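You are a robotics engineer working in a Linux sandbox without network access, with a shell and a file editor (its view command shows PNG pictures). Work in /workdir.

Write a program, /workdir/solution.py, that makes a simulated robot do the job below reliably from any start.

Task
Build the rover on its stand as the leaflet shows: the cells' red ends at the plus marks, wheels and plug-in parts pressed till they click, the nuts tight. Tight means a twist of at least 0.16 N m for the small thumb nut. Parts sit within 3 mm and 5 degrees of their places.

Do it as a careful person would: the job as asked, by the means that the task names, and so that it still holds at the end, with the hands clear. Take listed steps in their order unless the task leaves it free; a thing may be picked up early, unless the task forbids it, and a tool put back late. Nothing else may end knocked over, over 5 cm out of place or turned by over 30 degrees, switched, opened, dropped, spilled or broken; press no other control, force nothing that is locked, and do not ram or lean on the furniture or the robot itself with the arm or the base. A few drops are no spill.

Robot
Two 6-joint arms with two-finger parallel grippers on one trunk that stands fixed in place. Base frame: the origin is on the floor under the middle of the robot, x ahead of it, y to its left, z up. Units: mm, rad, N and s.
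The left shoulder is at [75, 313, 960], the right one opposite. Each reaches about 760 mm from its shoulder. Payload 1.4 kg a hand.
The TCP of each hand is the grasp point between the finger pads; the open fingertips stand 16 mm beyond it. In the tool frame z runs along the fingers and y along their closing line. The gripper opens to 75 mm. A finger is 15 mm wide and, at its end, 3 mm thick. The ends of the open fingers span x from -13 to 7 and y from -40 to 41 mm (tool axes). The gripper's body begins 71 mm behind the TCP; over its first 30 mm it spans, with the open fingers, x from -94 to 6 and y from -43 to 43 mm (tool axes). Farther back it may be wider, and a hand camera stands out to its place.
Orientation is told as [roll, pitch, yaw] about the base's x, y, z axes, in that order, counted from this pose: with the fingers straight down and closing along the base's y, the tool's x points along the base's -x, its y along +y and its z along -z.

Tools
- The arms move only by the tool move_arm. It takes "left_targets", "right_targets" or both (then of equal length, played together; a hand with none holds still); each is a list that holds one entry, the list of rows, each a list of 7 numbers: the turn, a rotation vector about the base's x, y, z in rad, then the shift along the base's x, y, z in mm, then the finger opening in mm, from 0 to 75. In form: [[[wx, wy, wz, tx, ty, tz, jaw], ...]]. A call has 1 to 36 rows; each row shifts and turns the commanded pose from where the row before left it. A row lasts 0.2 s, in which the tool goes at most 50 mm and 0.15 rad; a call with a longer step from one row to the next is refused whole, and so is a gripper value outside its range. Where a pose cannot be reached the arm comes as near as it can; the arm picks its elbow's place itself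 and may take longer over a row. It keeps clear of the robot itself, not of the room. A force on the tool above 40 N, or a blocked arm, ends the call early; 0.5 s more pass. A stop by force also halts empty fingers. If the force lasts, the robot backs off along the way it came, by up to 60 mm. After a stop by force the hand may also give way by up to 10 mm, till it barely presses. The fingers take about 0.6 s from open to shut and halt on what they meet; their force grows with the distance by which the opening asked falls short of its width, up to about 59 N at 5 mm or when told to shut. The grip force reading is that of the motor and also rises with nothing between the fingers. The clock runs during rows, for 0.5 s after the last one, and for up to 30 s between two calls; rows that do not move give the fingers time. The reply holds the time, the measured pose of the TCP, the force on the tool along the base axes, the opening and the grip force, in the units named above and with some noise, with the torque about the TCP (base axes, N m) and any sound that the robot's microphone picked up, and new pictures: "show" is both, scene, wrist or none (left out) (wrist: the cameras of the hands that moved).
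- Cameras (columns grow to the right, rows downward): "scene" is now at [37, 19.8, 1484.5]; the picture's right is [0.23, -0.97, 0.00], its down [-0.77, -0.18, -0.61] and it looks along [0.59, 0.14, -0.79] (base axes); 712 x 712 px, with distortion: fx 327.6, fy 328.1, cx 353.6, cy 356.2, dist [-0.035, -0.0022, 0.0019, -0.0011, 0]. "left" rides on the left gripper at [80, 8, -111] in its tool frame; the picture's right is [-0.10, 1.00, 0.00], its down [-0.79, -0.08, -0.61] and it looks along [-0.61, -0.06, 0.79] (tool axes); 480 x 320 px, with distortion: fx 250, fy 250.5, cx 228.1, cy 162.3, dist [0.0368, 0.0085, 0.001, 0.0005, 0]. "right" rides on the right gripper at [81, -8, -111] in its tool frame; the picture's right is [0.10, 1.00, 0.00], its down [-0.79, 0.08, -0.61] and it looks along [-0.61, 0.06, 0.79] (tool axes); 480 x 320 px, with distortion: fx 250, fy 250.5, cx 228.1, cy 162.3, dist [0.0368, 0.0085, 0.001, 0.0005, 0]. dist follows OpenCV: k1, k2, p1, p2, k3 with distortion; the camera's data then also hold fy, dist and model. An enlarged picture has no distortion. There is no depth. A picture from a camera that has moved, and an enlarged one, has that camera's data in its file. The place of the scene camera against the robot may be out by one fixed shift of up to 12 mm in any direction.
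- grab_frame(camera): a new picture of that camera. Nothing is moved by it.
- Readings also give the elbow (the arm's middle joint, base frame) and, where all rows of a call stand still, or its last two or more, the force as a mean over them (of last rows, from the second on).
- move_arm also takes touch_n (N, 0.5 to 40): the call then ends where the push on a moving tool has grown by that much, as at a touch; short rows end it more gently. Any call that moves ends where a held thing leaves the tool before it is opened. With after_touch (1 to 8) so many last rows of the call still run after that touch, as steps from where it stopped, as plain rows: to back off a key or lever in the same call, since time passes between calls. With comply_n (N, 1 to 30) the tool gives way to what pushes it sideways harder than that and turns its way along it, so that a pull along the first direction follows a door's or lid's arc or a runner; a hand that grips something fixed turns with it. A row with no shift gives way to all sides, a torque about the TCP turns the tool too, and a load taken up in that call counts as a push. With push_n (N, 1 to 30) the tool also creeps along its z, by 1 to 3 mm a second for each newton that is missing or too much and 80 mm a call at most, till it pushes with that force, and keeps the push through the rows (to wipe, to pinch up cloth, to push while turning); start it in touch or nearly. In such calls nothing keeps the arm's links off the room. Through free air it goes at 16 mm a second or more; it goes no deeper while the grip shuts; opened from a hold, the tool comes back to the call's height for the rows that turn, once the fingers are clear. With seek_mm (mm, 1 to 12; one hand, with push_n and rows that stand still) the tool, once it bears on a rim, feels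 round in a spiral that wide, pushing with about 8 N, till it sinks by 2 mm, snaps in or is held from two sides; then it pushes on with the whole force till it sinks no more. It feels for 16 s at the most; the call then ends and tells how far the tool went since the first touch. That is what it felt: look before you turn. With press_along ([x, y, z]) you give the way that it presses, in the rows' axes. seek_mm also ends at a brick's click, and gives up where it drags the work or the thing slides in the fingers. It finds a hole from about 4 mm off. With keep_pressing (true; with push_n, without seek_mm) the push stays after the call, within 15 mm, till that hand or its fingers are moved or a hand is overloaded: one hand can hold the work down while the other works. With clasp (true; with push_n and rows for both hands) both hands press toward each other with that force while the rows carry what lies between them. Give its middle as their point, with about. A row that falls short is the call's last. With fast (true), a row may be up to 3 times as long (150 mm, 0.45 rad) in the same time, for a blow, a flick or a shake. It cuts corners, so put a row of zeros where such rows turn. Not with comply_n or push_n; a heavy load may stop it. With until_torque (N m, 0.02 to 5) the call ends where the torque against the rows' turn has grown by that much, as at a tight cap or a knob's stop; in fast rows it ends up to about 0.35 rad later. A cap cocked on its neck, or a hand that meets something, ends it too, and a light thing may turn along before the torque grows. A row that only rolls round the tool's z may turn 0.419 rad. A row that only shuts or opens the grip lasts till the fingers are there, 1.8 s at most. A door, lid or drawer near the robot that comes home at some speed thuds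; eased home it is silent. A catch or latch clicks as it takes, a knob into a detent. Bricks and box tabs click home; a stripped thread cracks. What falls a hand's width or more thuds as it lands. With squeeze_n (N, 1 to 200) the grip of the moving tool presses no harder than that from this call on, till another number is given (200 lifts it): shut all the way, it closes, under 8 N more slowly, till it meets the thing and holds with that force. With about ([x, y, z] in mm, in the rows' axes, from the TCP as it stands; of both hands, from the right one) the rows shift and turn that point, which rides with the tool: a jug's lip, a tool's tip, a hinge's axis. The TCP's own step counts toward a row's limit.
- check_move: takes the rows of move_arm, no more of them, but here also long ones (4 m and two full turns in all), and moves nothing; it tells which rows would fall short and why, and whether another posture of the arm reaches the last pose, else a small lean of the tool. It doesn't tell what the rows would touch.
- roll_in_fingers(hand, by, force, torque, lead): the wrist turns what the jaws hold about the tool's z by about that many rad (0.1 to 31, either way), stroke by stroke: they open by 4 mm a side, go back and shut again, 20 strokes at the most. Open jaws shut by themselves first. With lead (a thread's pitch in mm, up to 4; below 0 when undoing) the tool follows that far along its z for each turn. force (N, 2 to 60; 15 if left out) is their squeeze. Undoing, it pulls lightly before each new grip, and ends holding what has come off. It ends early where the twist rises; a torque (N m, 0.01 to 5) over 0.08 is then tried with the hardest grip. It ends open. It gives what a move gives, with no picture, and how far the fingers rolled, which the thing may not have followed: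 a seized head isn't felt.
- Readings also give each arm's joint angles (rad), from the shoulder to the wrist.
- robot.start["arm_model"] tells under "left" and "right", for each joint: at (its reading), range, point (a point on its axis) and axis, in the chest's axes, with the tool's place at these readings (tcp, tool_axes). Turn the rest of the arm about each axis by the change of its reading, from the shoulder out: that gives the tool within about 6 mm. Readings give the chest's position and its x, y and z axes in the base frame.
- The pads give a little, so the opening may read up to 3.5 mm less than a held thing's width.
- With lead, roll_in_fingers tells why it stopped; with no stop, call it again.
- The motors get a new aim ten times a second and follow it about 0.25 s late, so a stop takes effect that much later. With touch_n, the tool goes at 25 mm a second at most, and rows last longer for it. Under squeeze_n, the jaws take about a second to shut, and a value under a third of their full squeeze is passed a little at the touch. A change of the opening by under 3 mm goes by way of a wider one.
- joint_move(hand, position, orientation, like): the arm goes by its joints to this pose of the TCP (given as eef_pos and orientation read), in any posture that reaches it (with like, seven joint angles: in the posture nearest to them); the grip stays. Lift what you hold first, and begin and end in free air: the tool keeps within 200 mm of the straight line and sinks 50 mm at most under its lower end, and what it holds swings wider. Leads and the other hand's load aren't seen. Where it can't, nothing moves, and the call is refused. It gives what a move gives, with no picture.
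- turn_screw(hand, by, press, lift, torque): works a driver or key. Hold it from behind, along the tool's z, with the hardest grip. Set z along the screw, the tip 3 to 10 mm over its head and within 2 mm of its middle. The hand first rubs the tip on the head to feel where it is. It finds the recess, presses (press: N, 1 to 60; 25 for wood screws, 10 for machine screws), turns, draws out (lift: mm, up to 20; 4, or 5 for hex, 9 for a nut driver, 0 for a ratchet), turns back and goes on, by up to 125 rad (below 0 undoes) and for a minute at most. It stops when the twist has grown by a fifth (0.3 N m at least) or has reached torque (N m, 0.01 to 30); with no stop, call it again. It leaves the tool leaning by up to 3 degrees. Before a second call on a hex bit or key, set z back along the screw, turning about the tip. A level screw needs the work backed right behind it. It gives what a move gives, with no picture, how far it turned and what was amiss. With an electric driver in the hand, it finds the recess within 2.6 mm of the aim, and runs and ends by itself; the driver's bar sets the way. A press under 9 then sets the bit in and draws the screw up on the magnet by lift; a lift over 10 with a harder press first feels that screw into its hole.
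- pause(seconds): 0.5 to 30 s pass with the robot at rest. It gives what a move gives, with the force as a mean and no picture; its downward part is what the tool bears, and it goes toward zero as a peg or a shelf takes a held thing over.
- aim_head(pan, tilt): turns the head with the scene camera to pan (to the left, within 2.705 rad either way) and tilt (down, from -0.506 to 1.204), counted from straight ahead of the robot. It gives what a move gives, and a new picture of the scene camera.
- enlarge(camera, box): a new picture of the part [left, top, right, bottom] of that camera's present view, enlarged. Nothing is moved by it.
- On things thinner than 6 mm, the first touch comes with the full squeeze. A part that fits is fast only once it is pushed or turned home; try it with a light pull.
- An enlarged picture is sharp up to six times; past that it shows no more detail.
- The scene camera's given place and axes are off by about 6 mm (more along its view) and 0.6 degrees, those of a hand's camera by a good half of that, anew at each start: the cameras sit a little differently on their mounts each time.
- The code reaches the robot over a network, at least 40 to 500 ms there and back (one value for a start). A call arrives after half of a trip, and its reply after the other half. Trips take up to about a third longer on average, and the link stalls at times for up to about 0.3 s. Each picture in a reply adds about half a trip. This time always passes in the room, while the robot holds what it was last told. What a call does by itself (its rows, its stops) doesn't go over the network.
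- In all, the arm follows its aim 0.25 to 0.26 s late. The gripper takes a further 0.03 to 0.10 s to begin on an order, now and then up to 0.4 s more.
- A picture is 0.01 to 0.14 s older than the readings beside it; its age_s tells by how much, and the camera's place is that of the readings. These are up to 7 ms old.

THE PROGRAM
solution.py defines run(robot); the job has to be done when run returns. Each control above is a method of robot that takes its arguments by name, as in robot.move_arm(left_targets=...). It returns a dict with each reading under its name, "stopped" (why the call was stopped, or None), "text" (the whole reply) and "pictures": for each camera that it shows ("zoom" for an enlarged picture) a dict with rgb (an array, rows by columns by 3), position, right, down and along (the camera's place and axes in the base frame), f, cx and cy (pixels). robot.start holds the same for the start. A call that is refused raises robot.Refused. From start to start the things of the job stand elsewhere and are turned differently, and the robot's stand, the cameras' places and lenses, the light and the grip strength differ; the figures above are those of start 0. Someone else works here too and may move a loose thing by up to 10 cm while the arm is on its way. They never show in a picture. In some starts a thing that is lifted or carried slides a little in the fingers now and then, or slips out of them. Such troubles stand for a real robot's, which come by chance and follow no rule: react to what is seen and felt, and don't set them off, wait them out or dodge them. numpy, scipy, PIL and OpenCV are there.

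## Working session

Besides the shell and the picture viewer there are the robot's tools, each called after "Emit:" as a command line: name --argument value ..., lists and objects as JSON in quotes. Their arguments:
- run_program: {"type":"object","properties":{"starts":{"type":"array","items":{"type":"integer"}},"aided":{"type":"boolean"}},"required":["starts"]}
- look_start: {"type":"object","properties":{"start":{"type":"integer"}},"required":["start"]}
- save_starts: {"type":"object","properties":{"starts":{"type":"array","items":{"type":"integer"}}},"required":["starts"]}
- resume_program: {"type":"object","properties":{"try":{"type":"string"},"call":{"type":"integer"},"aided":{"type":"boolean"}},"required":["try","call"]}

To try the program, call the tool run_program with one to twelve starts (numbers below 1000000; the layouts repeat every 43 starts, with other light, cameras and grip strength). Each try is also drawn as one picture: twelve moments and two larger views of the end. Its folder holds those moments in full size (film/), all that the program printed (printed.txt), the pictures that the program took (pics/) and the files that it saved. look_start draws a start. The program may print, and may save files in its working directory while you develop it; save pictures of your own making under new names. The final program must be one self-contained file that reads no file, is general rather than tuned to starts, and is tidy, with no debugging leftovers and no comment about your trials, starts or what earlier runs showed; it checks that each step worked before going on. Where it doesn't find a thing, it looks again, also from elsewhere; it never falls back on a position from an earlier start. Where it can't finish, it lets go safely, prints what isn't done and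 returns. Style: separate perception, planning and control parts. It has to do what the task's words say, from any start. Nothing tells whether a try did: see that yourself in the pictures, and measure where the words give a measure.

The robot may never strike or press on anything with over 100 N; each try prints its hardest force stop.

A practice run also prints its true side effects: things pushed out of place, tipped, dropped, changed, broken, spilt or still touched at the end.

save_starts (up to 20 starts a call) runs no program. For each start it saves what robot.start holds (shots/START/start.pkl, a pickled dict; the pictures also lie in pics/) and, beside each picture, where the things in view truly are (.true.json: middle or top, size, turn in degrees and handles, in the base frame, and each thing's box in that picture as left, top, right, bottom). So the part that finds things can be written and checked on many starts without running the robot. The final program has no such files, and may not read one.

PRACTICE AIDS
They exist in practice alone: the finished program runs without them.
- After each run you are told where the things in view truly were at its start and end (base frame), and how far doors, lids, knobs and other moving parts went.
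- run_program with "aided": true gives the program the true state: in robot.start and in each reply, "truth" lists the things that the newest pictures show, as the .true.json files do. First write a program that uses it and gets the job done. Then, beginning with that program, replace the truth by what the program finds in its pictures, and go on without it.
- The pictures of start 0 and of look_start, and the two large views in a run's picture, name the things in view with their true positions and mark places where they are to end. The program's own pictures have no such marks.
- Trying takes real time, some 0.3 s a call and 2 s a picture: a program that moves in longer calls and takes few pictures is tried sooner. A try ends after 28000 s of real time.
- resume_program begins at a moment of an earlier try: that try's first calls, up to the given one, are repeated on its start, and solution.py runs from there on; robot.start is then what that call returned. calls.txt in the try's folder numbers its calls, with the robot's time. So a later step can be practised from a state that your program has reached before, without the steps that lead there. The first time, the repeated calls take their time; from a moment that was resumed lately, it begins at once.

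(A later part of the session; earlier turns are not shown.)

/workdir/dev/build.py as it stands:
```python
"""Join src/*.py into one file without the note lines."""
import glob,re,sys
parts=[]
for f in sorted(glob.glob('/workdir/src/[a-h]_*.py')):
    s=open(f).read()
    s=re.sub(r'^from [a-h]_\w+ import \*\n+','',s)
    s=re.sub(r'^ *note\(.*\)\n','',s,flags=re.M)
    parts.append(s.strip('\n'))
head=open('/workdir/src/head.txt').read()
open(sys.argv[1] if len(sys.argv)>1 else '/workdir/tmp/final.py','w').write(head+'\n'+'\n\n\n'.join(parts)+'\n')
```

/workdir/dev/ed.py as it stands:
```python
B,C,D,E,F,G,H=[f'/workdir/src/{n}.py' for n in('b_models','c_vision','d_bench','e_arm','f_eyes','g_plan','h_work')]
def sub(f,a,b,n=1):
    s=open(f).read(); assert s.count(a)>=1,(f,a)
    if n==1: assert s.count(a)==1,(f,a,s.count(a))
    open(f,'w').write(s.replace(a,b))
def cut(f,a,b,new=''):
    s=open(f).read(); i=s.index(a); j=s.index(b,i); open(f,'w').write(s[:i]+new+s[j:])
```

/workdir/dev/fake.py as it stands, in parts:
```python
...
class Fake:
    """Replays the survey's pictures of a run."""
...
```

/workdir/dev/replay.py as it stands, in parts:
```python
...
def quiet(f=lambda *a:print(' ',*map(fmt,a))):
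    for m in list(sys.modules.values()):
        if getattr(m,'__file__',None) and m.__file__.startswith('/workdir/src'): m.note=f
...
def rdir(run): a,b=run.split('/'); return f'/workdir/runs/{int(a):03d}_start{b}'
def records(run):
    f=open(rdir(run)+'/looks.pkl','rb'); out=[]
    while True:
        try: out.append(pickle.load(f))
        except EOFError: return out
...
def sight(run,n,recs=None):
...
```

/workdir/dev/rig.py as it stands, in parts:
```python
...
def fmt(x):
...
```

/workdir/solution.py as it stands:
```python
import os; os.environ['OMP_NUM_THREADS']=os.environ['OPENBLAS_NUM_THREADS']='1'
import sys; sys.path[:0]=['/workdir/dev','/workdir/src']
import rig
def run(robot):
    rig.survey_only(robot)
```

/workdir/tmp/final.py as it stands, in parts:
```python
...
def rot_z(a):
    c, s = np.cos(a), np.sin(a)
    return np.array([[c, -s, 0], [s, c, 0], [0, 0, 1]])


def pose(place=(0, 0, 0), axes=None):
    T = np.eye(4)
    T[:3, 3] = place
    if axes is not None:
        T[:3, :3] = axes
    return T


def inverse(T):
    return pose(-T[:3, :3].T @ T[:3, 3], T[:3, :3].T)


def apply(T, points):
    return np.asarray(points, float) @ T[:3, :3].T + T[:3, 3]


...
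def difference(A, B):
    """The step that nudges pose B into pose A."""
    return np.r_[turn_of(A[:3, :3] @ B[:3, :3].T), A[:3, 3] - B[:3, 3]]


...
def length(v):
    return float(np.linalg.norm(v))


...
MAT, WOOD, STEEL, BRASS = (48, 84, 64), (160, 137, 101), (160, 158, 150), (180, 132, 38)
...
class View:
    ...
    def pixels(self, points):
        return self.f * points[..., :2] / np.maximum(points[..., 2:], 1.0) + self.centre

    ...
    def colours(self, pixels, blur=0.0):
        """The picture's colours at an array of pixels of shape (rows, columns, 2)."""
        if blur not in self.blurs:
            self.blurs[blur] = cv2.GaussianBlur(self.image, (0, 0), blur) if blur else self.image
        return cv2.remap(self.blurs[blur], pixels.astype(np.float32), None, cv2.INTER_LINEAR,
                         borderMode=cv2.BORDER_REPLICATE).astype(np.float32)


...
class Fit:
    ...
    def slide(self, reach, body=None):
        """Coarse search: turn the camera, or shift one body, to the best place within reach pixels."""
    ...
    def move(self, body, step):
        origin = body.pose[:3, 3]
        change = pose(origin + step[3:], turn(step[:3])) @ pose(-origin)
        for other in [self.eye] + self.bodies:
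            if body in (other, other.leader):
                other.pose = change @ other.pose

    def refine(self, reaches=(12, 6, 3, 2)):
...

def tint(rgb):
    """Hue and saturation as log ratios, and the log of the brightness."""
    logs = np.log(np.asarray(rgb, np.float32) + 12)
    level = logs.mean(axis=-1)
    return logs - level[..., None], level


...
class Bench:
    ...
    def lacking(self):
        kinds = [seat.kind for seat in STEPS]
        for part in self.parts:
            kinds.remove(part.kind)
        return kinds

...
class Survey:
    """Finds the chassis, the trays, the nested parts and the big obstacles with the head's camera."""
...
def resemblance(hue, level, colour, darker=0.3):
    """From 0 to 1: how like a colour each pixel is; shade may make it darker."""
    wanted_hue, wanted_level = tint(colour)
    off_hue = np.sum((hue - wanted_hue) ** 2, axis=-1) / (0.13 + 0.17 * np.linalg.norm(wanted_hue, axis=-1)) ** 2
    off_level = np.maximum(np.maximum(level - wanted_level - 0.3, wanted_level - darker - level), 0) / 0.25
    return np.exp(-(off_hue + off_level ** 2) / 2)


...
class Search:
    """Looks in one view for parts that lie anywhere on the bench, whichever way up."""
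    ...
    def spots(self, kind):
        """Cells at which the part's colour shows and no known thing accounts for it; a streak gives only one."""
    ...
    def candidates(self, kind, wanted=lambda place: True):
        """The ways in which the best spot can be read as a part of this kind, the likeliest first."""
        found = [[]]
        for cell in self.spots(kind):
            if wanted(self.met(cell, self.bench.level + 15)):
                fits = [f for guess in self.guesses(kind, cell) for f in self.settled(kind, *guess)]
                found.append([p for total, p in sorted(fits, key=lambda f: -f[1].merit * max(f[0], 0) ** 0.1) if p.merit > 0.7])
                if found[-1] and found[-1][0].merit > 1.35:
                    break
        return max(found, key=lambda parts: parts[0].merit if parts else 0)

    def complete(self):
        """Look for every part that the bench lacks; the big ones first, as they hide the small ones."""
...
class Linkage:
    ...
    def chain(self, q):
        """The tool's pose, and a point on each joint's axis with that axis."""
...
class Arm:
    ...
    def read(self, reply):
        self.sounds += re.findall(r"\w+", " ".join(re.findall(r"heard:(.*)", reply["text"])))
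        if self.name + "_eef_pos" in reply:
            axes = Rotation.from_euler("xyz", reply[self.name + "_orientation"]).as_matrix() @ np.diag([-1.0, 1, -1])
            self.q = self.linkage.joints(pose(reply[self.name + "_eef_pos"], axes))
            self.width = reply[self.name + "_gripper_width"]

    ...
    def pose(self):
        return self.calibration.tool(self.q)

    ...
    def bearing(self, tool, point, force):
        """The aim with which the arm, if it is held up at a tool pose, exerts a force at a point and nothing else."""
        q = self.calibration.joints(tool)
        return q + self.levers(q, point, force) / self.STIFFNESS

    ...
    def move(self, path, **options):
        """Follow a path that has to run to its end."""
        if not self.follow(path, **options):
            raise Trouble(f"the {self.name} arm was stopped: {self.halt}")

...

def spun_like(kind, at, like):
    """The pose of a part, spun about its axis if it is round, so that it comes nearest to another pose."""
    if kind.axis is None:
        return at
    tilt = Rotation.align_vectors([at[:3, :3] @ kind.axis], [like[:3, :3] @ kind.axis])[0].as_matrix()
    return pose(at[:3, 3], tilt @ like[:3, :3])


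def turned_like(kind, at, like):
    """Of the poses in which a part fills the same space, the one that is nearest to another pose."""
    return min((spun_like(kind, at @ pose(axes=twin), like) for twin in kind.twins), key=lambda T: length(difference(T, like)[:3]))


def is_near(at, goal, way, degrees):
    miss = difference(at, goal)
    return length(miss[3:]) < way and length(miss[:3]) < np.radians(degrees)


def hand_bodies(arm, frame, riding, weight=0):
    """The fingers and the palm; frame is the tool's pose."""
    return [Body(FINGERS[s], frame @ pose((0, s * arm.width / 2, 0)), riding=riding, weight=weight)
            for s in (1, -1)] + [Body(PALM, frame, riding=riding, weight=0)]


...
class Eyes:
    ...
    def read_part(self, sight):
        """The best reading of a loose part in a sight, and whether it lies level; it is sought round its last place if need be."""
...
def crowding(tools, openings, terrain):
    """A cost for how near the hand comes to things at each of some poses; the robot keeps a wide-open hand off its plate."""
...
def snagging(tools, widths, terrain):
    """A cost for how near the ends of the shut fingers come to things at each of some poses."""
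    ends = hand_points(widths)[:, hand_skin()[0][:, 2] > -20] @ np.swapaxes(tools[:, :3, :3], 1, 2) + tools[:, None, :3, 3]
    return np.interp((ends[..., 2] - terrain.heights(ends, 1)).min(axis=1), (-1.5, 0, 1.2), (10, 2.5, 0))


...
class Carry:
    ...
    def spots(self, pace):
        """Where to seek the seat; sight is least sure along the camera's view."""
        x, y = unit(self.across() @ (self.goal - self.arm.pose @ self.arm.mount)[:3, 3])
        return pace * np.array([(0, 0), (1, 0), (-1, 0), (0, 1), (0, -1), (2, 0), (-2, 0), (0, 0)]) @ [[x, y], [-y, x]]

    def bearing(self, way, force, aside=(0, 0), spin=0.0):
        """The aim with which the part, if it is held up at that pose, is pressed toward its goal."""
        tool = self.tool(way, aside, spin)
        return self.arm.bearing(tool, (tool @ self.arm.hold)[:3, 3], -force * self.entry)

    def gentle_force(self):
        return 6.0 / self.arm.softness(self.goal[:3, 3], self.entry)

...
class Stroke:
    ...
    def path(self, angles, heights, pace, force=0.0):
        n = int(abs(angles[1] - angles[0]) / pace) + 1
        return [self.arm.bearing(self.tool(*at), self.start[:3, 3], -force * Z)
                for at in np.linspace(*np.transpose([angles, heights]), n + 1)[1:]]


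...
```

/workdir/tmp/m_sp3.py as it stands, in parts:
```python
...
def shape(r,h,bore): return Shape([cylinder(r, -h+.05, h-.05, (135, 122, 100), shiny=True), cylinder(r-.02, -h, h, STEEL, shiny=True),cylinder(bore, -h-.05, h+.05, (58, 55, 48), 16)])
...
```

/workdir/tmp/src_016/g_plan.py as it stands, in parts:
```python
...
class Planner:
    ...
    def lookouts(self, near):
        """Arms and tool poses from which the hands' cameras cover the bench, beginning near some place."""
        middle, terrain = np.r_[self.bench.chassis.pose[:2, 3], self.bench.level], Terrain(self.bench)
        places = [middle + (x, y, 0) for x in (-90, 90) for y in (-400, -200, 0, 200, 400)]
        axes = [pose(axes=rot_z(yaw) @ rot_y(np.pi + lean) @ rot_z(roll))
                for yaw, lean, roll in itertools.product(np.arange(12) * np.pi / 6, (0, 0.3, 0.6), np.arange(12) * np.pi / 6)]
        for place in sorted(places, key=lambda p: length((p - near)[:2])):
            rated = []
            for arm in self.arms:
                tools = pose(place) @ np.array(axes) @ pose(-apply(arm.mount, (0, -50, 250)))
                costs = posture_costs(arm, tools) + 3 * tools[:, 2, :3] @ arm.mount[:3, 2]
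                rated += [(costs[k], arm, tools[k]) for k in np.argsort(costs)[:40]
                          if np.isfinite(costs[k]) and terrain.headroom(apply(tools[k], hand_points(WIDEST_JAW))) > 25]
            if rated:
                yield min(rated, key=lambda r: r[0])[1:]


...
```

View /workdir/tmp/ov.png

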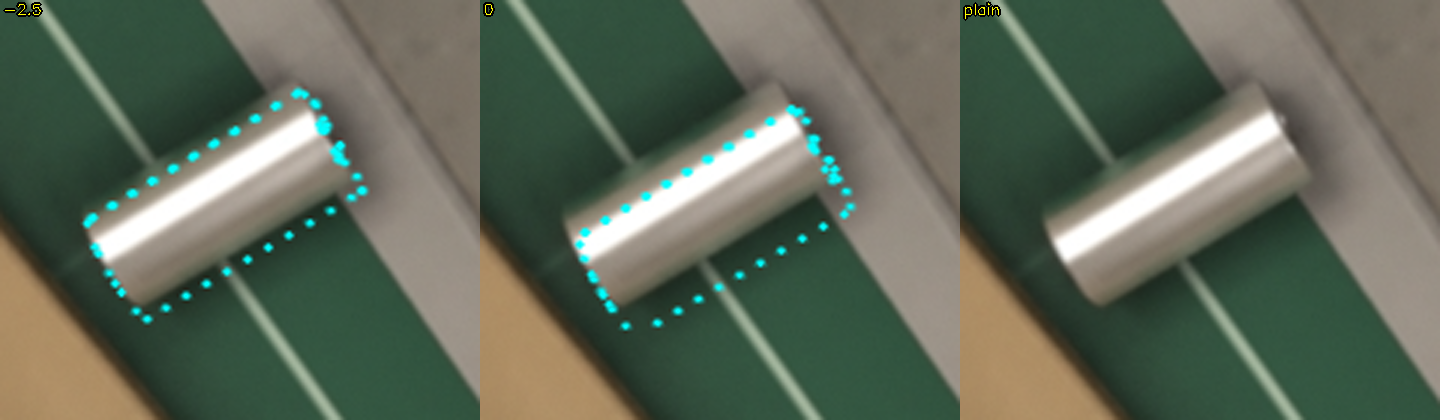

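```bash
cd /workdir && cat tmp/t_hid.py tmp/t_loc.py | head -50; python3 - <<'EOF'
import sys; sys.path.insert(0,'dev')
from ed import *
s=open(F).read(); i=s.index('def spun_like'); j=s.index('def hand_bodies'); block=s[i:j]
open(F,'w').write(s[:i]+s[j:])
sub(D,'def tint(rgb):',block+'def tint(rgb):')
sub(D,'''        return max(found, key=lambda parts: parts[0].merit if parts else 0)
''','''        best, readings = max(found, key=lambda parts: parts[0].merit if parts else 0), []
        for part in itertools.chain(best, *found):
            repeated = any(r.level == part.level and is_near(turned_like(kind, part.pose, r.pose), r.pose, 1.5, 5) for r in readings)
            if not repeated and length(part.middle - best[0].middle) < 1.5 * kind.radius + 5:
                readings.append(part)
        return readings
''')
EOF
python3 tmp/t_hid.py 26/226:68 26/246:47 26/221:49 2>&1 | tail
```

```text
import sys,re; sys.path[:0]=['/workdir/dev','/workdir/src']
from replay import *
for a in sys.argv[1:]:
    run,ns=a.split(':'); recs=records(run)
    for n in map(int,ns.split(',')):
        s=sight(run,n,recs); e=object.__new__(Eyes); e.bench=s.bench; s.enlarge=lambda p:None
        b,l=e.read_part(s); view=s.views[0]; corners=apply(b.seen_from(s.camera),b.shape.points)
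        print(run,n,s.hides(b),np.mean(cast(view,s.camera,s.bench.bodies([s.part])+s.hand,view.pixels(corners))[0]<corners[:,2]-3).round(2),b.support,b.count)
import sys,re; sys.path[:0]=['/workdir/dev','/workdir/src']
from replay import *
ims=[];L=[]
for a in sys.argv[1:]:
    run,ns=a.split(':'); recs=records(run)
    for n in map(int,ns.split(',')):
        s=sight(run,n,recs); part=s.part; S=s.search()
        others=S.candidates(part.kind,lambda p: length((p-part.middle)[:2])<40)[:5]
        R=[(s.fit(part.pose,part.freedom),part.level,0)]+[(s.fit(p.pose,p.freedom),p.level,p.merit) for p in others]
        print(run,n,' | '.join(f"z{b.pose[2,2]:.2f} {'L' if l else 'n'} s{b.support:.2f}/{b.count} m{m:.2f} e{S.evidence(part.kind,b.pose,0)[0]:.0f},{S.evidence(part.kind,b.pose,0)[1]:.2f}" for b,l,m in R))
        b=max(R,key=lambda r:r[0].support+0.06*r[1])[0]; part.pose=b.pose; s.fits=[]; ims.append(draw(s)[-1]); L.append(f'{run} {n}')
mont(ims,4,'tmp/ov.png',(400,267),L)
  locate spacer <123.5 -11.5 -124.8 | -4.8 -14.9 -8.1> True [0.45 0.65 0.97 0.56] 124
26/226 68 False 0.0 0.9682539682539683 124
  locate spacer <-0.3 -0.1 179.7 | 0.8 4.0 0.0> True [0.67 0.46 0.71 0.33 0.39] 127
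26/246 47 False 0.0 0.7054263565891473 127
  locate spacer <0.1 -0.1 0.0 | 1.1 -1.4 -0.0> True [0.22] 108
26/221 49 False 0.0 0.21818181818181817 108
```

```bash
cd /workdir && cat > tmp/t_reg.py <<'EOF'
import sys,re; sys.path[:0]=['/workdir/dev','/workdir/src']
from replay import *
out=[]; quiet(lambda *a: out.append(a))
runs=[f"{int(d.split('/')[-1][:3])}/{d.split('start')[-1]}" for d in sorted(glob.glob('/workdir/runs/02[456]_*'))]
tot=0
for run in runs[int(sys.argv[1])::2]:
    if run in('25/95','25/107'): continue
    recs=records(run)
    for l in open(rdir(run)+'/log.txt'):
        m=re.match(r'(\d+) locate (.*) <(.*) \| (.*)> (\w+) \[(.*)\] (\d+)',l)
        if m and ' ' in m[6]:
            s=sight(run,int(m[1]),recs); e=object.__new__(Eyes); e.bench=s.bench; s.enlarge=lambda p:None
            if s.part is None: continue
            b,lv=e.read_part(s); d=difference(b.pose,s.part.pose); tot+=1
            if length(d[3:]-np.array(m[4].split(),float))>1.5: print(run,l.strip()[:110],'NEW',fmt(d[3:]),lv,fmt(out[-1][4]),flush=True)
print(tot)
EOF
export OMP_NUM_THREADS=1; (timeout 550 python3 tmp/t_reg.py 0 > tmp/r0.txt 2>&1 &  timeout 550 python3 tmp/t_reg.py 1 > tmp/r1.txt 2>&1; wait); cat tmp/r0.txt tmp/r1.txt
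```

```text
24/27 211 locate caster <101.7 20.3 88.3 | 23.3 12.0 -12.7> True [0.25 0.68 0.58 0.76 0.63 0.75] 69 NEW [2.8 0.9 -12.6] True [0.25 0.71 0.63 0.73 0.60 0.69]
25/111 361 locate spacer <-0.4 1.6 0.0 | 1.0 -0.6 0.1> False [0.69 0.56 0.61] 105 NEW [3.3 0.8 4.0] False [0.69 0.60 0.67 0.78 0.96 0.63]
25/111 365 locate spacer <-0.8 0.6 -0.6 | 0.4 -0.8 0.2> False [0.63 0.62 0.50] 93 NEW [2.2 7.4 5.2] True [0.63 0.61 0.59 0.54 0.68]
26/226 68 locate spacer <-0.2 0.8 0.8 | 2.8 -17.3 0.0> True [0.45 0.68] 109 NEW [-4.8 -14.9 -8.1] True [0.45 0.65 0.97 0.56]
98
24/32 768 locate beacon <0.1 -0.1 -0.0 | -0.3 -0.1 -0.0> True [0.58 0.60] 91 NEW [-0.5 -0.2 3.6] False [0.58 0.60 0.69]
87
```

```bash
cd /workdir && dev/p.sh 24 32 760 780 150; grep -n "clear" src/b_models.py; python3 dev/replay.py zoom 24/32 768 24/27 211 25/111 361 365
```

```text
762 nut [-0.1 -0.1 0.8] 0.92
762 === right nut OK t 1325 cpu 66 real 2395
762 carry beacon right cost 1.0 w21 +12 +14 (37, 0, 86, 0.13) (37, 0, 86, 0.16) from [ 625. -216.  758.]
768 locate beacon <0.1 -0.1 -0.0 | -0.3 -0.1 -0.0> True [0.58 0.60] 91
771 locate beacon <0.4 -0.0 0.0 | 0.1 0.1 -0.0> True [0.62] 102
772 down <0.6 0.8 0.1 | -1.0 0.4 4.4>
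775 shut 19.20 21 <0.4 0.2 -0.2 | 0.8 1.6 4.3> <-0.1 -0.2 -0.2 | 1.7 -1.0 0.0>
776 !! beacon: the fingers have not shut on the beacon as they should
777 carry beacon right cost 1.3 w21 +12 +14 (22, 0, 29, 0.26) (22, 0, 29, 0.32) from [ 625. -216.  758.]
66:    clear: the share of its edges that a picture has to bear out to leave no doubt; a mirroring part needs more.
69:    def __init__(self, name, solids, pinches, mark, depth, push=0, axis=None, twins=(), bites=((11, 0), (13.5, 0.9)), clear=0.6):
71:        self.depth, self.push, self.axis, self.twins, self.clear = depth, push, axis, [np.eye(3), *twins], clear
105:    bites=((9, 0), (11.5, 0.1), (14, 0.8)), clear=0.77)
```

View /workdir/tmp/ov.png

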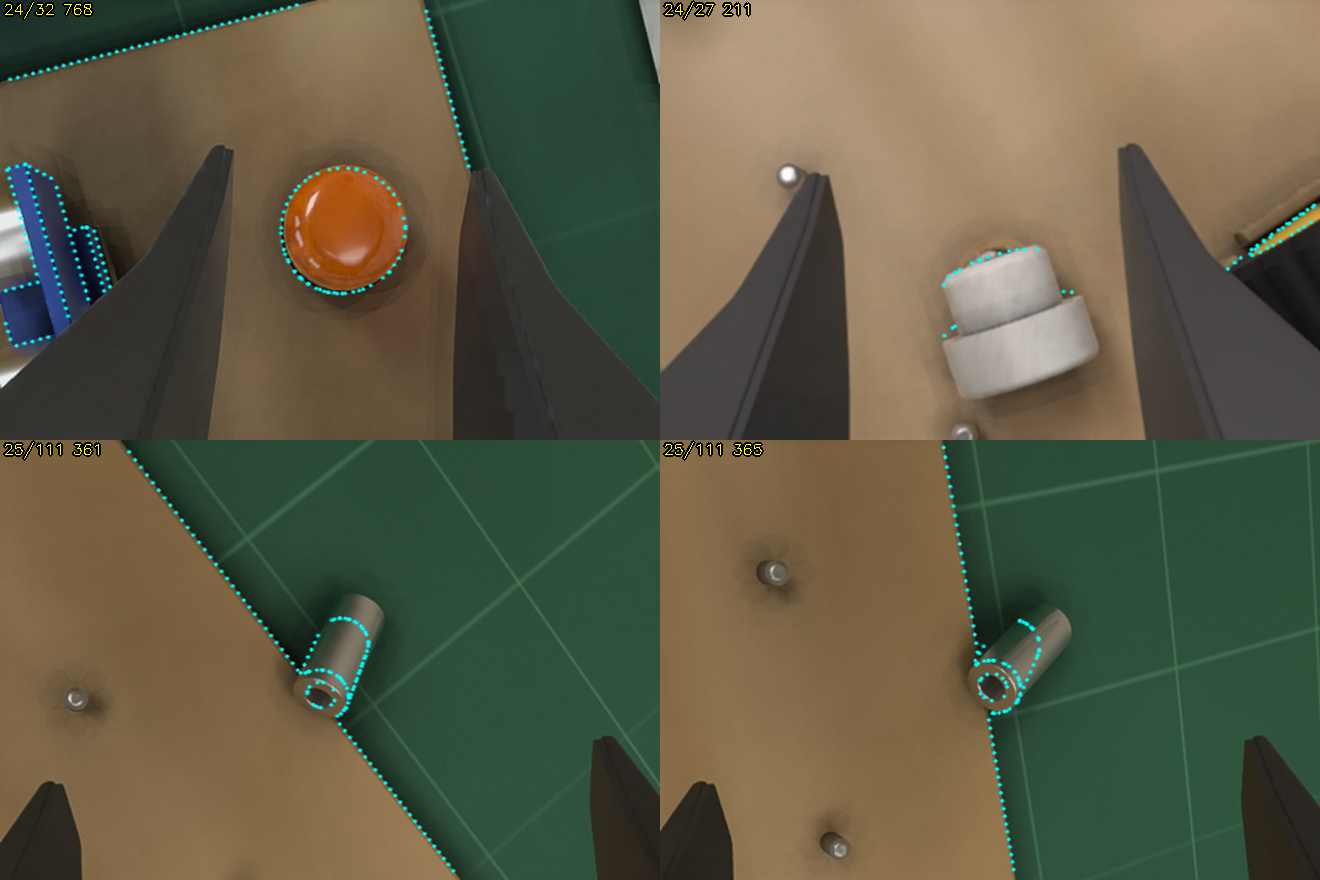

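```bash
cd /workdir && python3 dev/build.py tmp/before.py && for f in src/[a-h]_*.py; do awk -v f=$f 'length>132 && !/^ *note\(/{print substr(f,5,1)":"FNR":"$0}' $f; done
```

```text
c:38:            cv2.warpAffine(cv2.transform(v.image, np.diag(gain)), np.c_[scale * np.eye(2), -low - scale * v.centre], tuple(size), image,
d:256:            colours = colours * WOOD / np.median(self.wide.colours(self.wide.pixels(apply(inverse(self.camera), wood))[None], 1.2)[0], axis=0)
d:326:        things = resemblance(self.hue, self.level, expected, 0.8) * np.any(expected != MAT, axis=2) * np.any(expected != WOOD, axis=2)
d:402:        rows, columns = (np.clip(np.arange(a - reach, b + reach), 0, n - 1) for a, b, n in zip(low[::-1], high[::-1], self.size[::-1]))
d:475:            repeated = any(r.level == part.level and is_near(turned_like(kind, part.pose, r.pose), r.pose, 1.5, 5) for r in readings)
f:54:            coarse.slide(np.clip(reach, 10, 50)).refine((24, 16, 16, 12, 6) if reach > 50 else (16, 12, 6) if reach > 16 else (8, 4))
f:202:            swings = [pose(pinch, turn(arm.pose[:3, 1] * a)) @ pose(-pinch) for a in (0, -0.25, 0.25)[:1 if body.support > 0.6 else 3]]
g:25:    finger = np.vstack([lattice([(a[1], a[k], a[0]), (a[2], a[k], a[0]), (b[2], b[k], b[0]), (b[1], b[k], b[0])], 5 if b[0] > -20 else 12)
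g:62:            inside = cv2.fillConvexPoly(np.zeros(high - low, np.uint8), cv2.convexHull(np.int32((flat - low)[:, ::-1] * 16)), 1, shift=4)
g:108:    return np.maximum.reduceat(points @ planes[:, :3].T + planes[:, 3], [a for a, _ in kind.shape.face_ranges], axis=1).min(initial=1) > 0.2
g:147:            + 6 * T[:, 2, 1] ** 2 + 4.5 * np.maximum(0.6 - view, 0) + fine * np.interp(view, (-0.3, 0.2, 0.5), (16, 3, 0)) + 6 * hidden)
g:202:                costs = self.postures[k, spin] + loss + crowding(tools, opening, self.terrain) + snagging(tools, widths, self.terrain)
g:204:                self.costs[k[better]], self.openings[k[better]], self.spins[k[better]] = costs[better], opening[better], spin[better]
g:348:        spots = np.array([(x, y, 0) for x in np.arange(bench.front + room + 10, x0 + 130, 10) for y in np.arange(y0 - 480, y0 + 480, 10)])
g:354:        return [spots[np.argmin(np.hypot(spots[:, 0] - 400, spots[:, 1] - y) + 8 * cramped)] for y in (260, 0, -260)] if len(spots) else []
g:440:        for x, y, z, roll, pitch, opening in ((-130, 90, 130, 0, 0.15, 75), (-60, 170, 110, 0.9, 0.1, 45), (-70, 60, 90, -0.7, 0.45, 30)):
g:463:        return sorted((middle + (x, y, 0) for x in (-90, 90) for y in (-400, -200, 0, 200, 400)), key=lambda p: length((p - near)[:2]))
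h:190:        spiral = [carry.bearing(way, force, middle + radius * (k + 4) / 28 * np.array([np.cos(k * np.pi / 4), np.sin(k * np.pi / 4)]),
h:268:        arm.move([carry.bearing(way, carry.gentle_force(), spin=a) for a in turns] + [carry.bearing(way, 0, spin=-angle)], free=False)
```

```bash
cd /workdir && sed -n 38,39p src/c_vision.py; sed -n 25,26p src/g_plan.py; sed -n 146,147p src/g_plan.py; python3 - <<'EOF'
import sys; sys.path.insert(0,'dev')
from ed import *
def wrap(f,head,tail,indent):
    sub(f,head+' '+tail,head+'\n'+' '*indent+tail)
sub(C,"-low - scale * v.centre], tuple(size), image,\n                           ","-low - scale * v.centre],\n                           tuple(size), image, ")
sub(D,"            colours = colours * WOOD / np.median(self.wide.colours(self.wide.pixels(apply(inverse(self.camera), wood))[None], 1.2)[0], axis=0)\n",
"            pixels = self.wide.pixels(apply(inverse(self.camera), wood))\n            colours = colours * WOOD / np.median(self.wide.colours(pixels[None], 1.2)[0], axis=0)\n")
sub(D,"        things = resemblance(self.hue, self.level, expected, 0.8) * np.any(expected != MAT, axis=2) * np.any(expected != WOOD, axis=2)\n",
"        things = (resemblance(self.hue, self.level, expected, 0.8)\n                  * np.any(expected != MAT, axis=2) * np.any(expected != WOOD, axis=2))\n")
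wrap(D,"rows, columns = (np.clip(np.arange(a - reach, b + reach), 0, n - 1)","for a, b, n in",25)
wrap(D,"r.pose, 1.5, 5)","for r in readings)",27)
sub(F,"            coarse.slide(np.clip(reach, 10, 50)).refine((24, 16, 16, 12, 6) if reach > 50 else (16, 12, 6) if reach > 16 else (8, 4))\n",
"            coarse.slide(np.clip(reach, 10, 50))\n            coarse.refine((24, 16, 16, 12, 6) if reach > 50 else (16, 12, 6) if reach > 16 else (8, 4))\n")
wrap(F,"@ pose(-pinch)","for a in (0, -0.25",22)
wrap(G,"(b[1], b[k], b[0])],","5 if b[0] > -20",32)
sub(G,"            inside = cv2.fillConvexPoly(np.zeros(high - low, np.uint8), cv2.convexHull(np.int32((flat - low)[:, ::-1] * 16)), 1, shift=4)\n",
"            outline = cv2.convexHull(np.int32((flat - low)[:, ::-1] * 16))\n            inside = cv2.fillConvexPoly(np.zeros(high - low, np.uint8), outline, 1, shift=4)\n")
sub(G,"    return np.maximum.reduceat(points @ planes[:, :3].T + planes[:, 3], [a for a, _ in kind.shape.face_ranges], axis=1).min(initial=1) > 0.2\n",
"    outside = np.maximum.reduceat(points @ planes[:, :3].T + planes[:, 3], [a for a, _ in kind.shape.face_ranges], axis=1)\n    return outside.min(initial=1) > 0.2\n")
wrap(G,"4.5 * np.maximum(0.6 - view, 0)","+ fine * np.interp",12)
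sub(G,"costs = self.postures[k, spin] + loss + crowding(tools, opening, self.terrain) + snagging(tools, widths, self.terrain)\n",
"costs = (self.postures[k, spin] + loss\n                         + crowding(tools, opening, self.terrain) + snagging(tools, widths, self.terrain))\n")
sub(G,"                self.costs[k[better]], self.openings[k[better]], self.spins[k[better]] = costs[better], opening[better], spin[better]\n",
"                k = k[better]\n                self.costs[k], self.openings[k], self.spins[k] = costs[better], opening[better], spin[better]\n")
wrap(G,"x0 + 130, 10)","for y in np.arange(y0 - 480",26)
sub(G,"        return [spots[np.argmin(np.hypot(spots[:, 0] - 400, spots[:, 1] - y) + 8 * cramped)] for y in (260, 0, -260)] if len(spots) else []\n",
"        return [spots[np.argmin(np.hypot(spots[:, 0] - 400, spots[:, 1] - y) + 8 * cramped)]\n                for y in (260, 0, -260) if len(spots)]\n")
wrap(G,"(-60, 170, 110, 0.9, 0.1, 45),","(-70, 60, 90",46)
sub(G,"        return sorted((middle + (x, y, 0) for x in (-90, 90) for y in (-400, -200, 0, 200, 400)), key=lambda p: length((p - near)[:2]))\n",
"        places = [middle + (x, y, 0) for x in (-90, 90) for y in (-400, -200, 0, 200, 400)]\n        return sorted(places, key=lambda p: length((p - near)[:2]))\n")
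sub(H,"""        spiral = [carry.bearing(way, force, middle + radius * (k + 4) / 28 * np.array([np.cos(k * np.pi / 4), np.sin(k * np.pi / 4)]),
                                twist * np.sin(k / 2)) for k in range(25)]
""","""        spiral = [carry.bearing(way, force, middle + radius * (k + 4) / 28 * rot_z(k * np.pi / 4)[:2, 0], twist * np.sin(k / 2))
                  for k in range(25)]
""")
sub(H,"        arm.move([carry.bearing(way, carry.gentle_force(), spin=a) for a in turns] + [carry.bearing(way, 0, spin=-angle)], free=False)\n",
"        path = [carry.bearing(way, carry.gentle_force(), spin=a) for a in turns]\n        arm.move(path + [carry.bearing(way, 0, spin=-angle)], free=False)\n")
EOF
python3 dev/build.py && python3 dev/lint.py | grep -v "unused local\|in top"; diff tmp/before.py tmp/final.py | grep -c '^>' ; grep -n "def rot_z" -A3 tmp/final.py; grep -n "warpAffine" -A1 tmp/final.py; awk 'length>132' tmp/final.py | wc -l
export OMP_NUM_THREADS=1; timeout 300 python3 tmp/t_shut.py 24/26 2>&1 | sed -n '1p;5p;12p;20p'; python3 tmp/t_hid.py 26/226:68 | tail -1; python3 - <<'EOF'
import sys; sys.path[:0]=['/workdir/dev','/workdir/tmp']
import final
from fake import Fake
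sv=final.Survey(Fake('25/95')); b,v=sv.run(); final.Search(v,sv.camera,b).complete(); print(len(b.trays),len(b.parts),len(b.obstacles),b.lacking())
EOF
```

```text
            cv2.warpAffine(cv2.transform(v.image, np.diag(gain)), np.c_[scale * np.eye(2), -low - scale * v.centre], tuple(size), image,
                           borderMode=cv2.BORDER_TRANSPARENT)
    finger = np.vstack([lattice([(a[1], a[k], a[0]), (a[2], a[k], a[0]), (b[2], b[k], b[0]), (b[1], b[k], b[0])], 5 if b[0] > -20 else 12)
                        for a, b in zip(FINGER_SECTIONS, FINGER_SECTIONS[1:]) for k in (3, 4)])
    cost = (0.9 * np.maximum(0.18 / np.maximum(margin, 0.03) - 1, 0) + 4 * np.maximum(q[:, 2] - 2.5, 0) + 1.5 * (1 + T[:, 2, 2])
            + 6 * T[:, 2, 1] ** 2 + 4.5 * np.maximum(0.6 - view, 0) + fine * np.interp(view, (-0.3, 0.2, 0.5), (16, 3, 0)) + 6 * hidden)
unknown attrs {'pause'}
never used set()
long lines 9
38
47:def rot_z(a):
48-    c, s = np.cos(a), np.sin(a)
49-    return np.array([[c, -s, 0], [s, c, 0], [0, 0, 1]])
50-
430:            cv2.warpAffine(cv2.transform(v.image, np.diag(gain)), np.c_[scale * np.eye(2), -low - scale * v.centre],
431-                           tuple(size), image, borderMode=cv2.BORDER_TRANSPARENT)
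0
24/26 30 rear cell | left cost 0.8 w18 +12 +14 (7, 0, 45, 0.32) (12, 9, 44, 0.28)  |   5.4   5.4 |   3.5   3.4 |  0 []
24/26 127 caster | left cost 7.8 w27 +12 +12 (21, 8, 71, 0.17) (19, 2, 71, 0.31)  |   7.1   7.1 |   8.5   8.5 | rest 0 []
24/26 338 left spacer | left cost 0.0 w13 +12 +14 (7, 0, 44, 0.32) (7, 0, 44, 0.32)  |  11.5  11.5 |   8.5   8.5 |  0 []
24/26 763 control module | right cost 0.8 w44 +12 +14 (15, 0, 36, 0.32) (14, 0, 36, 0.26)  |   1.8   1.8 |   1.8   1.8 |  0 []
26/226 68 False 0.0 0.9682539682539683 124
2 18 25 []
```

```bash
cd /workdir && cp tmp/final.py solution.py && cp -r src tmp/src_027 && cp solution.py tmp/solution_027.py && wc -l solution.py && grep -nE "open\(|import (os|sys|pickle)|truth|/workdir" solution.py
```

```text
2784 solution.py
```

Emit:
run_program --starts '[33,34]'

```text
start 33: the program ran to its end; ended at 1436 s after 899 calls; force stops 0; side effects: none; picture: runs/027_start33/film.png
truly, at the start (base frame, mm): gear motor middle [515.0, 214.0, 762.0], turned -91.0 degrees; gear motor middle [375.0, -123.0, 762.0], turned -90.0 degrees; spacer middle [316.0, 388.0, 754.0], turned -152.0 degrees; spacer middle [600.0, 200.0, 764.0], turned -90.0 degrees; rover deck middle [555.0, -230.0, 769.0], turned -91.0 degrees; rover cell middle [381.0, 320.0, 759.0], turned -90.0 degrees; rover cell middle [436.0, 320.0, 759.0], turned -90.0 degrees; ball caster middle [498.0, 121.0, 752.0], turned 175.0 degrees; line sensor middle [445.0, 195.0, 760.0], turned -90.0 degrees; drive wheel middle [519.0, 330.0, 778.0], turned -180.0 degrees; drive wheel middle [389.0, -248.0, 778.0], turned 179.0 degrees; small thumb nut middle [446.0, -95.0, 756.0], turned -91.0 degrees; small thumb nut middle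 [444.0, -155.0, 756.0], turned -91.0 degrees; small thumb nut middle [443.0, -215.0, 756.0], turned -91.0 degrees; control module middle [502.0, -106.0, 760.0], turned -91.0 degrees; distance sensor middle [560.0, -107.0, 767.0], turned -91.0 degrees
truly, at the end (base frame, mm): gear motor middle [555.0, -20.0, 788.0], turned 90.0 degrees; spacer middle [500.0, -25.0, 789.0], turned 155.0 degrees; rover deck middle [537.0, 24.0, 810.0], turned -90.0 degrees; rover cell middle [485.0, 25.0, 784.0], turned -90.0 degrees; ball caster middle [452.0, 25.0, 773.0], turned -121.0 degrees; line sensor middle [427.0, 25.0, 776.0], turned -90.0 degrees; drive wheel middle [556.0, 102.0, 787.0], turned 179.0 degrees; drive wheel middle [555.0, -52.0, 787.0], turned 20.0 degrees; small thumb nut middle [501.0, 75.0, 814.0], turned -78.0 degrees; small thumb nut middle [587.0, 25.0, 814.0], turned 154.0 degrees; small thumb nut middle [501.0, -25.0, 814.0], turned 102.0 degrees; control module middle [537.0, 24.0, 821.0], turned -90.0 degrees; distance sensor middle [488.0, 24.0, 829.0], turned -90.0 degrees; beacon middle [578.0, -17.0, 826.0], turned 160.0 degrees; orange t-shirt middle [520.0, -447.0, 792.0]; folded orange t-shirt middle [530.0, -453.0, 771.0], turned -89.0 degrees
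caster: the robot's body is in the way
left spacer: the left hand's camera has no clear view of the spacer
The rover is built.

start 34: the program ran to its end; ended at 1486 s after 744 calls; force stops 0; side effects: none; picture: runs/027_start34/film.png
truly, at the start (base frame, mm): gear motor middle [390.0, 260.0, 762.0], turned -92.0 degrees; gear motor middle [259.0, -89.0, 762.0], turned -86.0 degrees; spacer middle [467.0, 340.0, 764.0], turned 159.0 degrees; spacer middle [531.0, 371.0, 754.0], turned 170.0 degrees; spacer middle [581.0, 355.0, 754.0], turned -14.0 degrees; rover deck middle [445.0, -185.0, 769.0], turned -88.0 degrees; rover cell middle [259.0, 369.0, 759.0], turned -91.0 degrees; rover cell middle [314.0, 368.0, 759.0], turned -91.0 degrees; ball caster middle [210.0, 144.0, 753.0], turned 14.0 degrees; line sensor middle [319.0, 243.0, 760.0], turned -91.0 degrees; drive wheel middle [396.0, 376.0, 778.0], turned 179.0 degrees; drive wheel middle [280.0, -214.0, 778.0], turned -178.0 degrees; small thumb nut middle [328.0, -57.0, 756.0], turned -88.0 degrees; small thumb nut middle [331.0, -117.0, 756.0], turned -88.0 degrees; small thumb nut middle [333.0, -177.0, 756.0], turned -88.0 degrees; control module middle [386.0, -65.0, 760.0], turned -88.0 degrees
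truly, at the end (base frame, mm): rover deck middle [437.0, 75.0, 810.0], turned -90.0 degrees; rover cell middle [385.0, 75.0, 784.0], turned -90.0 degrees; ball caster middle [352.0, 75.0, 773.0], turned 51.0 degrees; line sensor middle [327.0, 75.0, 776.0], turned -90.0 degrees; drive wheel middle [456.0, 152.0, 787.0], turned 158.0 degrees; drive wheel middle [456.0, -2.0, 787.0], turned 176.0 degrees; small thumb nut middle [487.0, 75.0, 814.0], turned -92.0 degrees; small thumb nut middle [401.0, 125.0, 814.0], turned -144.0 degrees; small thumb nut middle [401.0, 25.0, 814.0], turned -161.0 degrees; control module middle [437.0, 75.0, 821.0], turned -89.0 degrees; distance sensor middle [388.0, 76.0, 829.0], turned -90.0 degrees; beacon middle [479.0, 34.0, 826.0], turned -80.0 degrees; orange t-shirt middle [420.0, -397.0, 793.0]; folded orange t-shirt middle [430.0, -403.0, 771.0], turned -89.0 degrees; parts board middle [371.0, 306.0, 753.0], turned -91.0 degrees; folded orange t-shirt middle [438.0, -398.0, 750.0], turned -91.0 degrees
The rover is built.
```

```bash
cd /workdir && cmp solution.py tmp/solution_027.py && ls -la --time-style=full-iso runs/027_start33 runs/027_start34 | cut -c30-120; ls -la --time-style=full-iso runs/027_start33/pics | sed -n '4p;$p' | cut -c30-120; grep -h "=== end" runs/025_*/log.txt
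```

```text
 4096 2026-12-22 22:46:46.173134377 +0000 .
 4096 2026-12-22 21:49:26.332989290 +0000 ..
19151 1970-01-01 00:00:00.000000000 +0000 calls.txt
 4096 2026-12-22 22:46:46.101134374 +0000 film
79213 1970-01-01 00:00:00.000000000 +0000 film.png
20480 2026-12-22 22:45:46.899547327 +0000 pics
  127 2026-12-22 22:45:52.153132098 +0000 printed.txt
46547 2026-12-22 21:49:26.099431252 +0000 solution.py



 4096 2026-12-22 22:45:35.941131415 +0000 .
 4096 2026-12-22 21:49:26.332989290 +0000 ..
15866 1970-01-01 00:00:00.000000000 +0000 calls.txt
 4096 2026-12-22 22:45:35.601131400 +0000 film
55133 1970-01-01 00:00:00.000000000 +0000 film.png
20480 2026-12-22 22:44:30.190525250 +0000 pics
   20 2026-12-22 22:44:36.005130899 +0000 printed.txt
46547 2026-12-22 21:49:26.337108022 +0000 solution.py
71 1970-01-01 00:00:00.000000000 +0000 000_left.json
45 1970-01-01 00:00:00.000000000 +0000 958_zoom.png
769 === end t 1293 cpu 77 real 2730
1439 === end t 2740 cpu 206 real 4354
896 === end t 1839 cpu 115 real 3454
842 === end t 1458 cpu 90 real 2924
780 === end t 1314 cpu 87 real 2670
728 === end t 1378 cpu 79 real 2894
795 === end t 1398 cpu 81 real 2811
745 === end t 1286 cpu 72 real 2651
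728 === end t 1239 cpu 77 real 2578
907 === end t 1865 cpu 78 real 3600
650 === end t 750 cpu 112 real 1439
885 === end t 1476 cpu 85 real 3046
```

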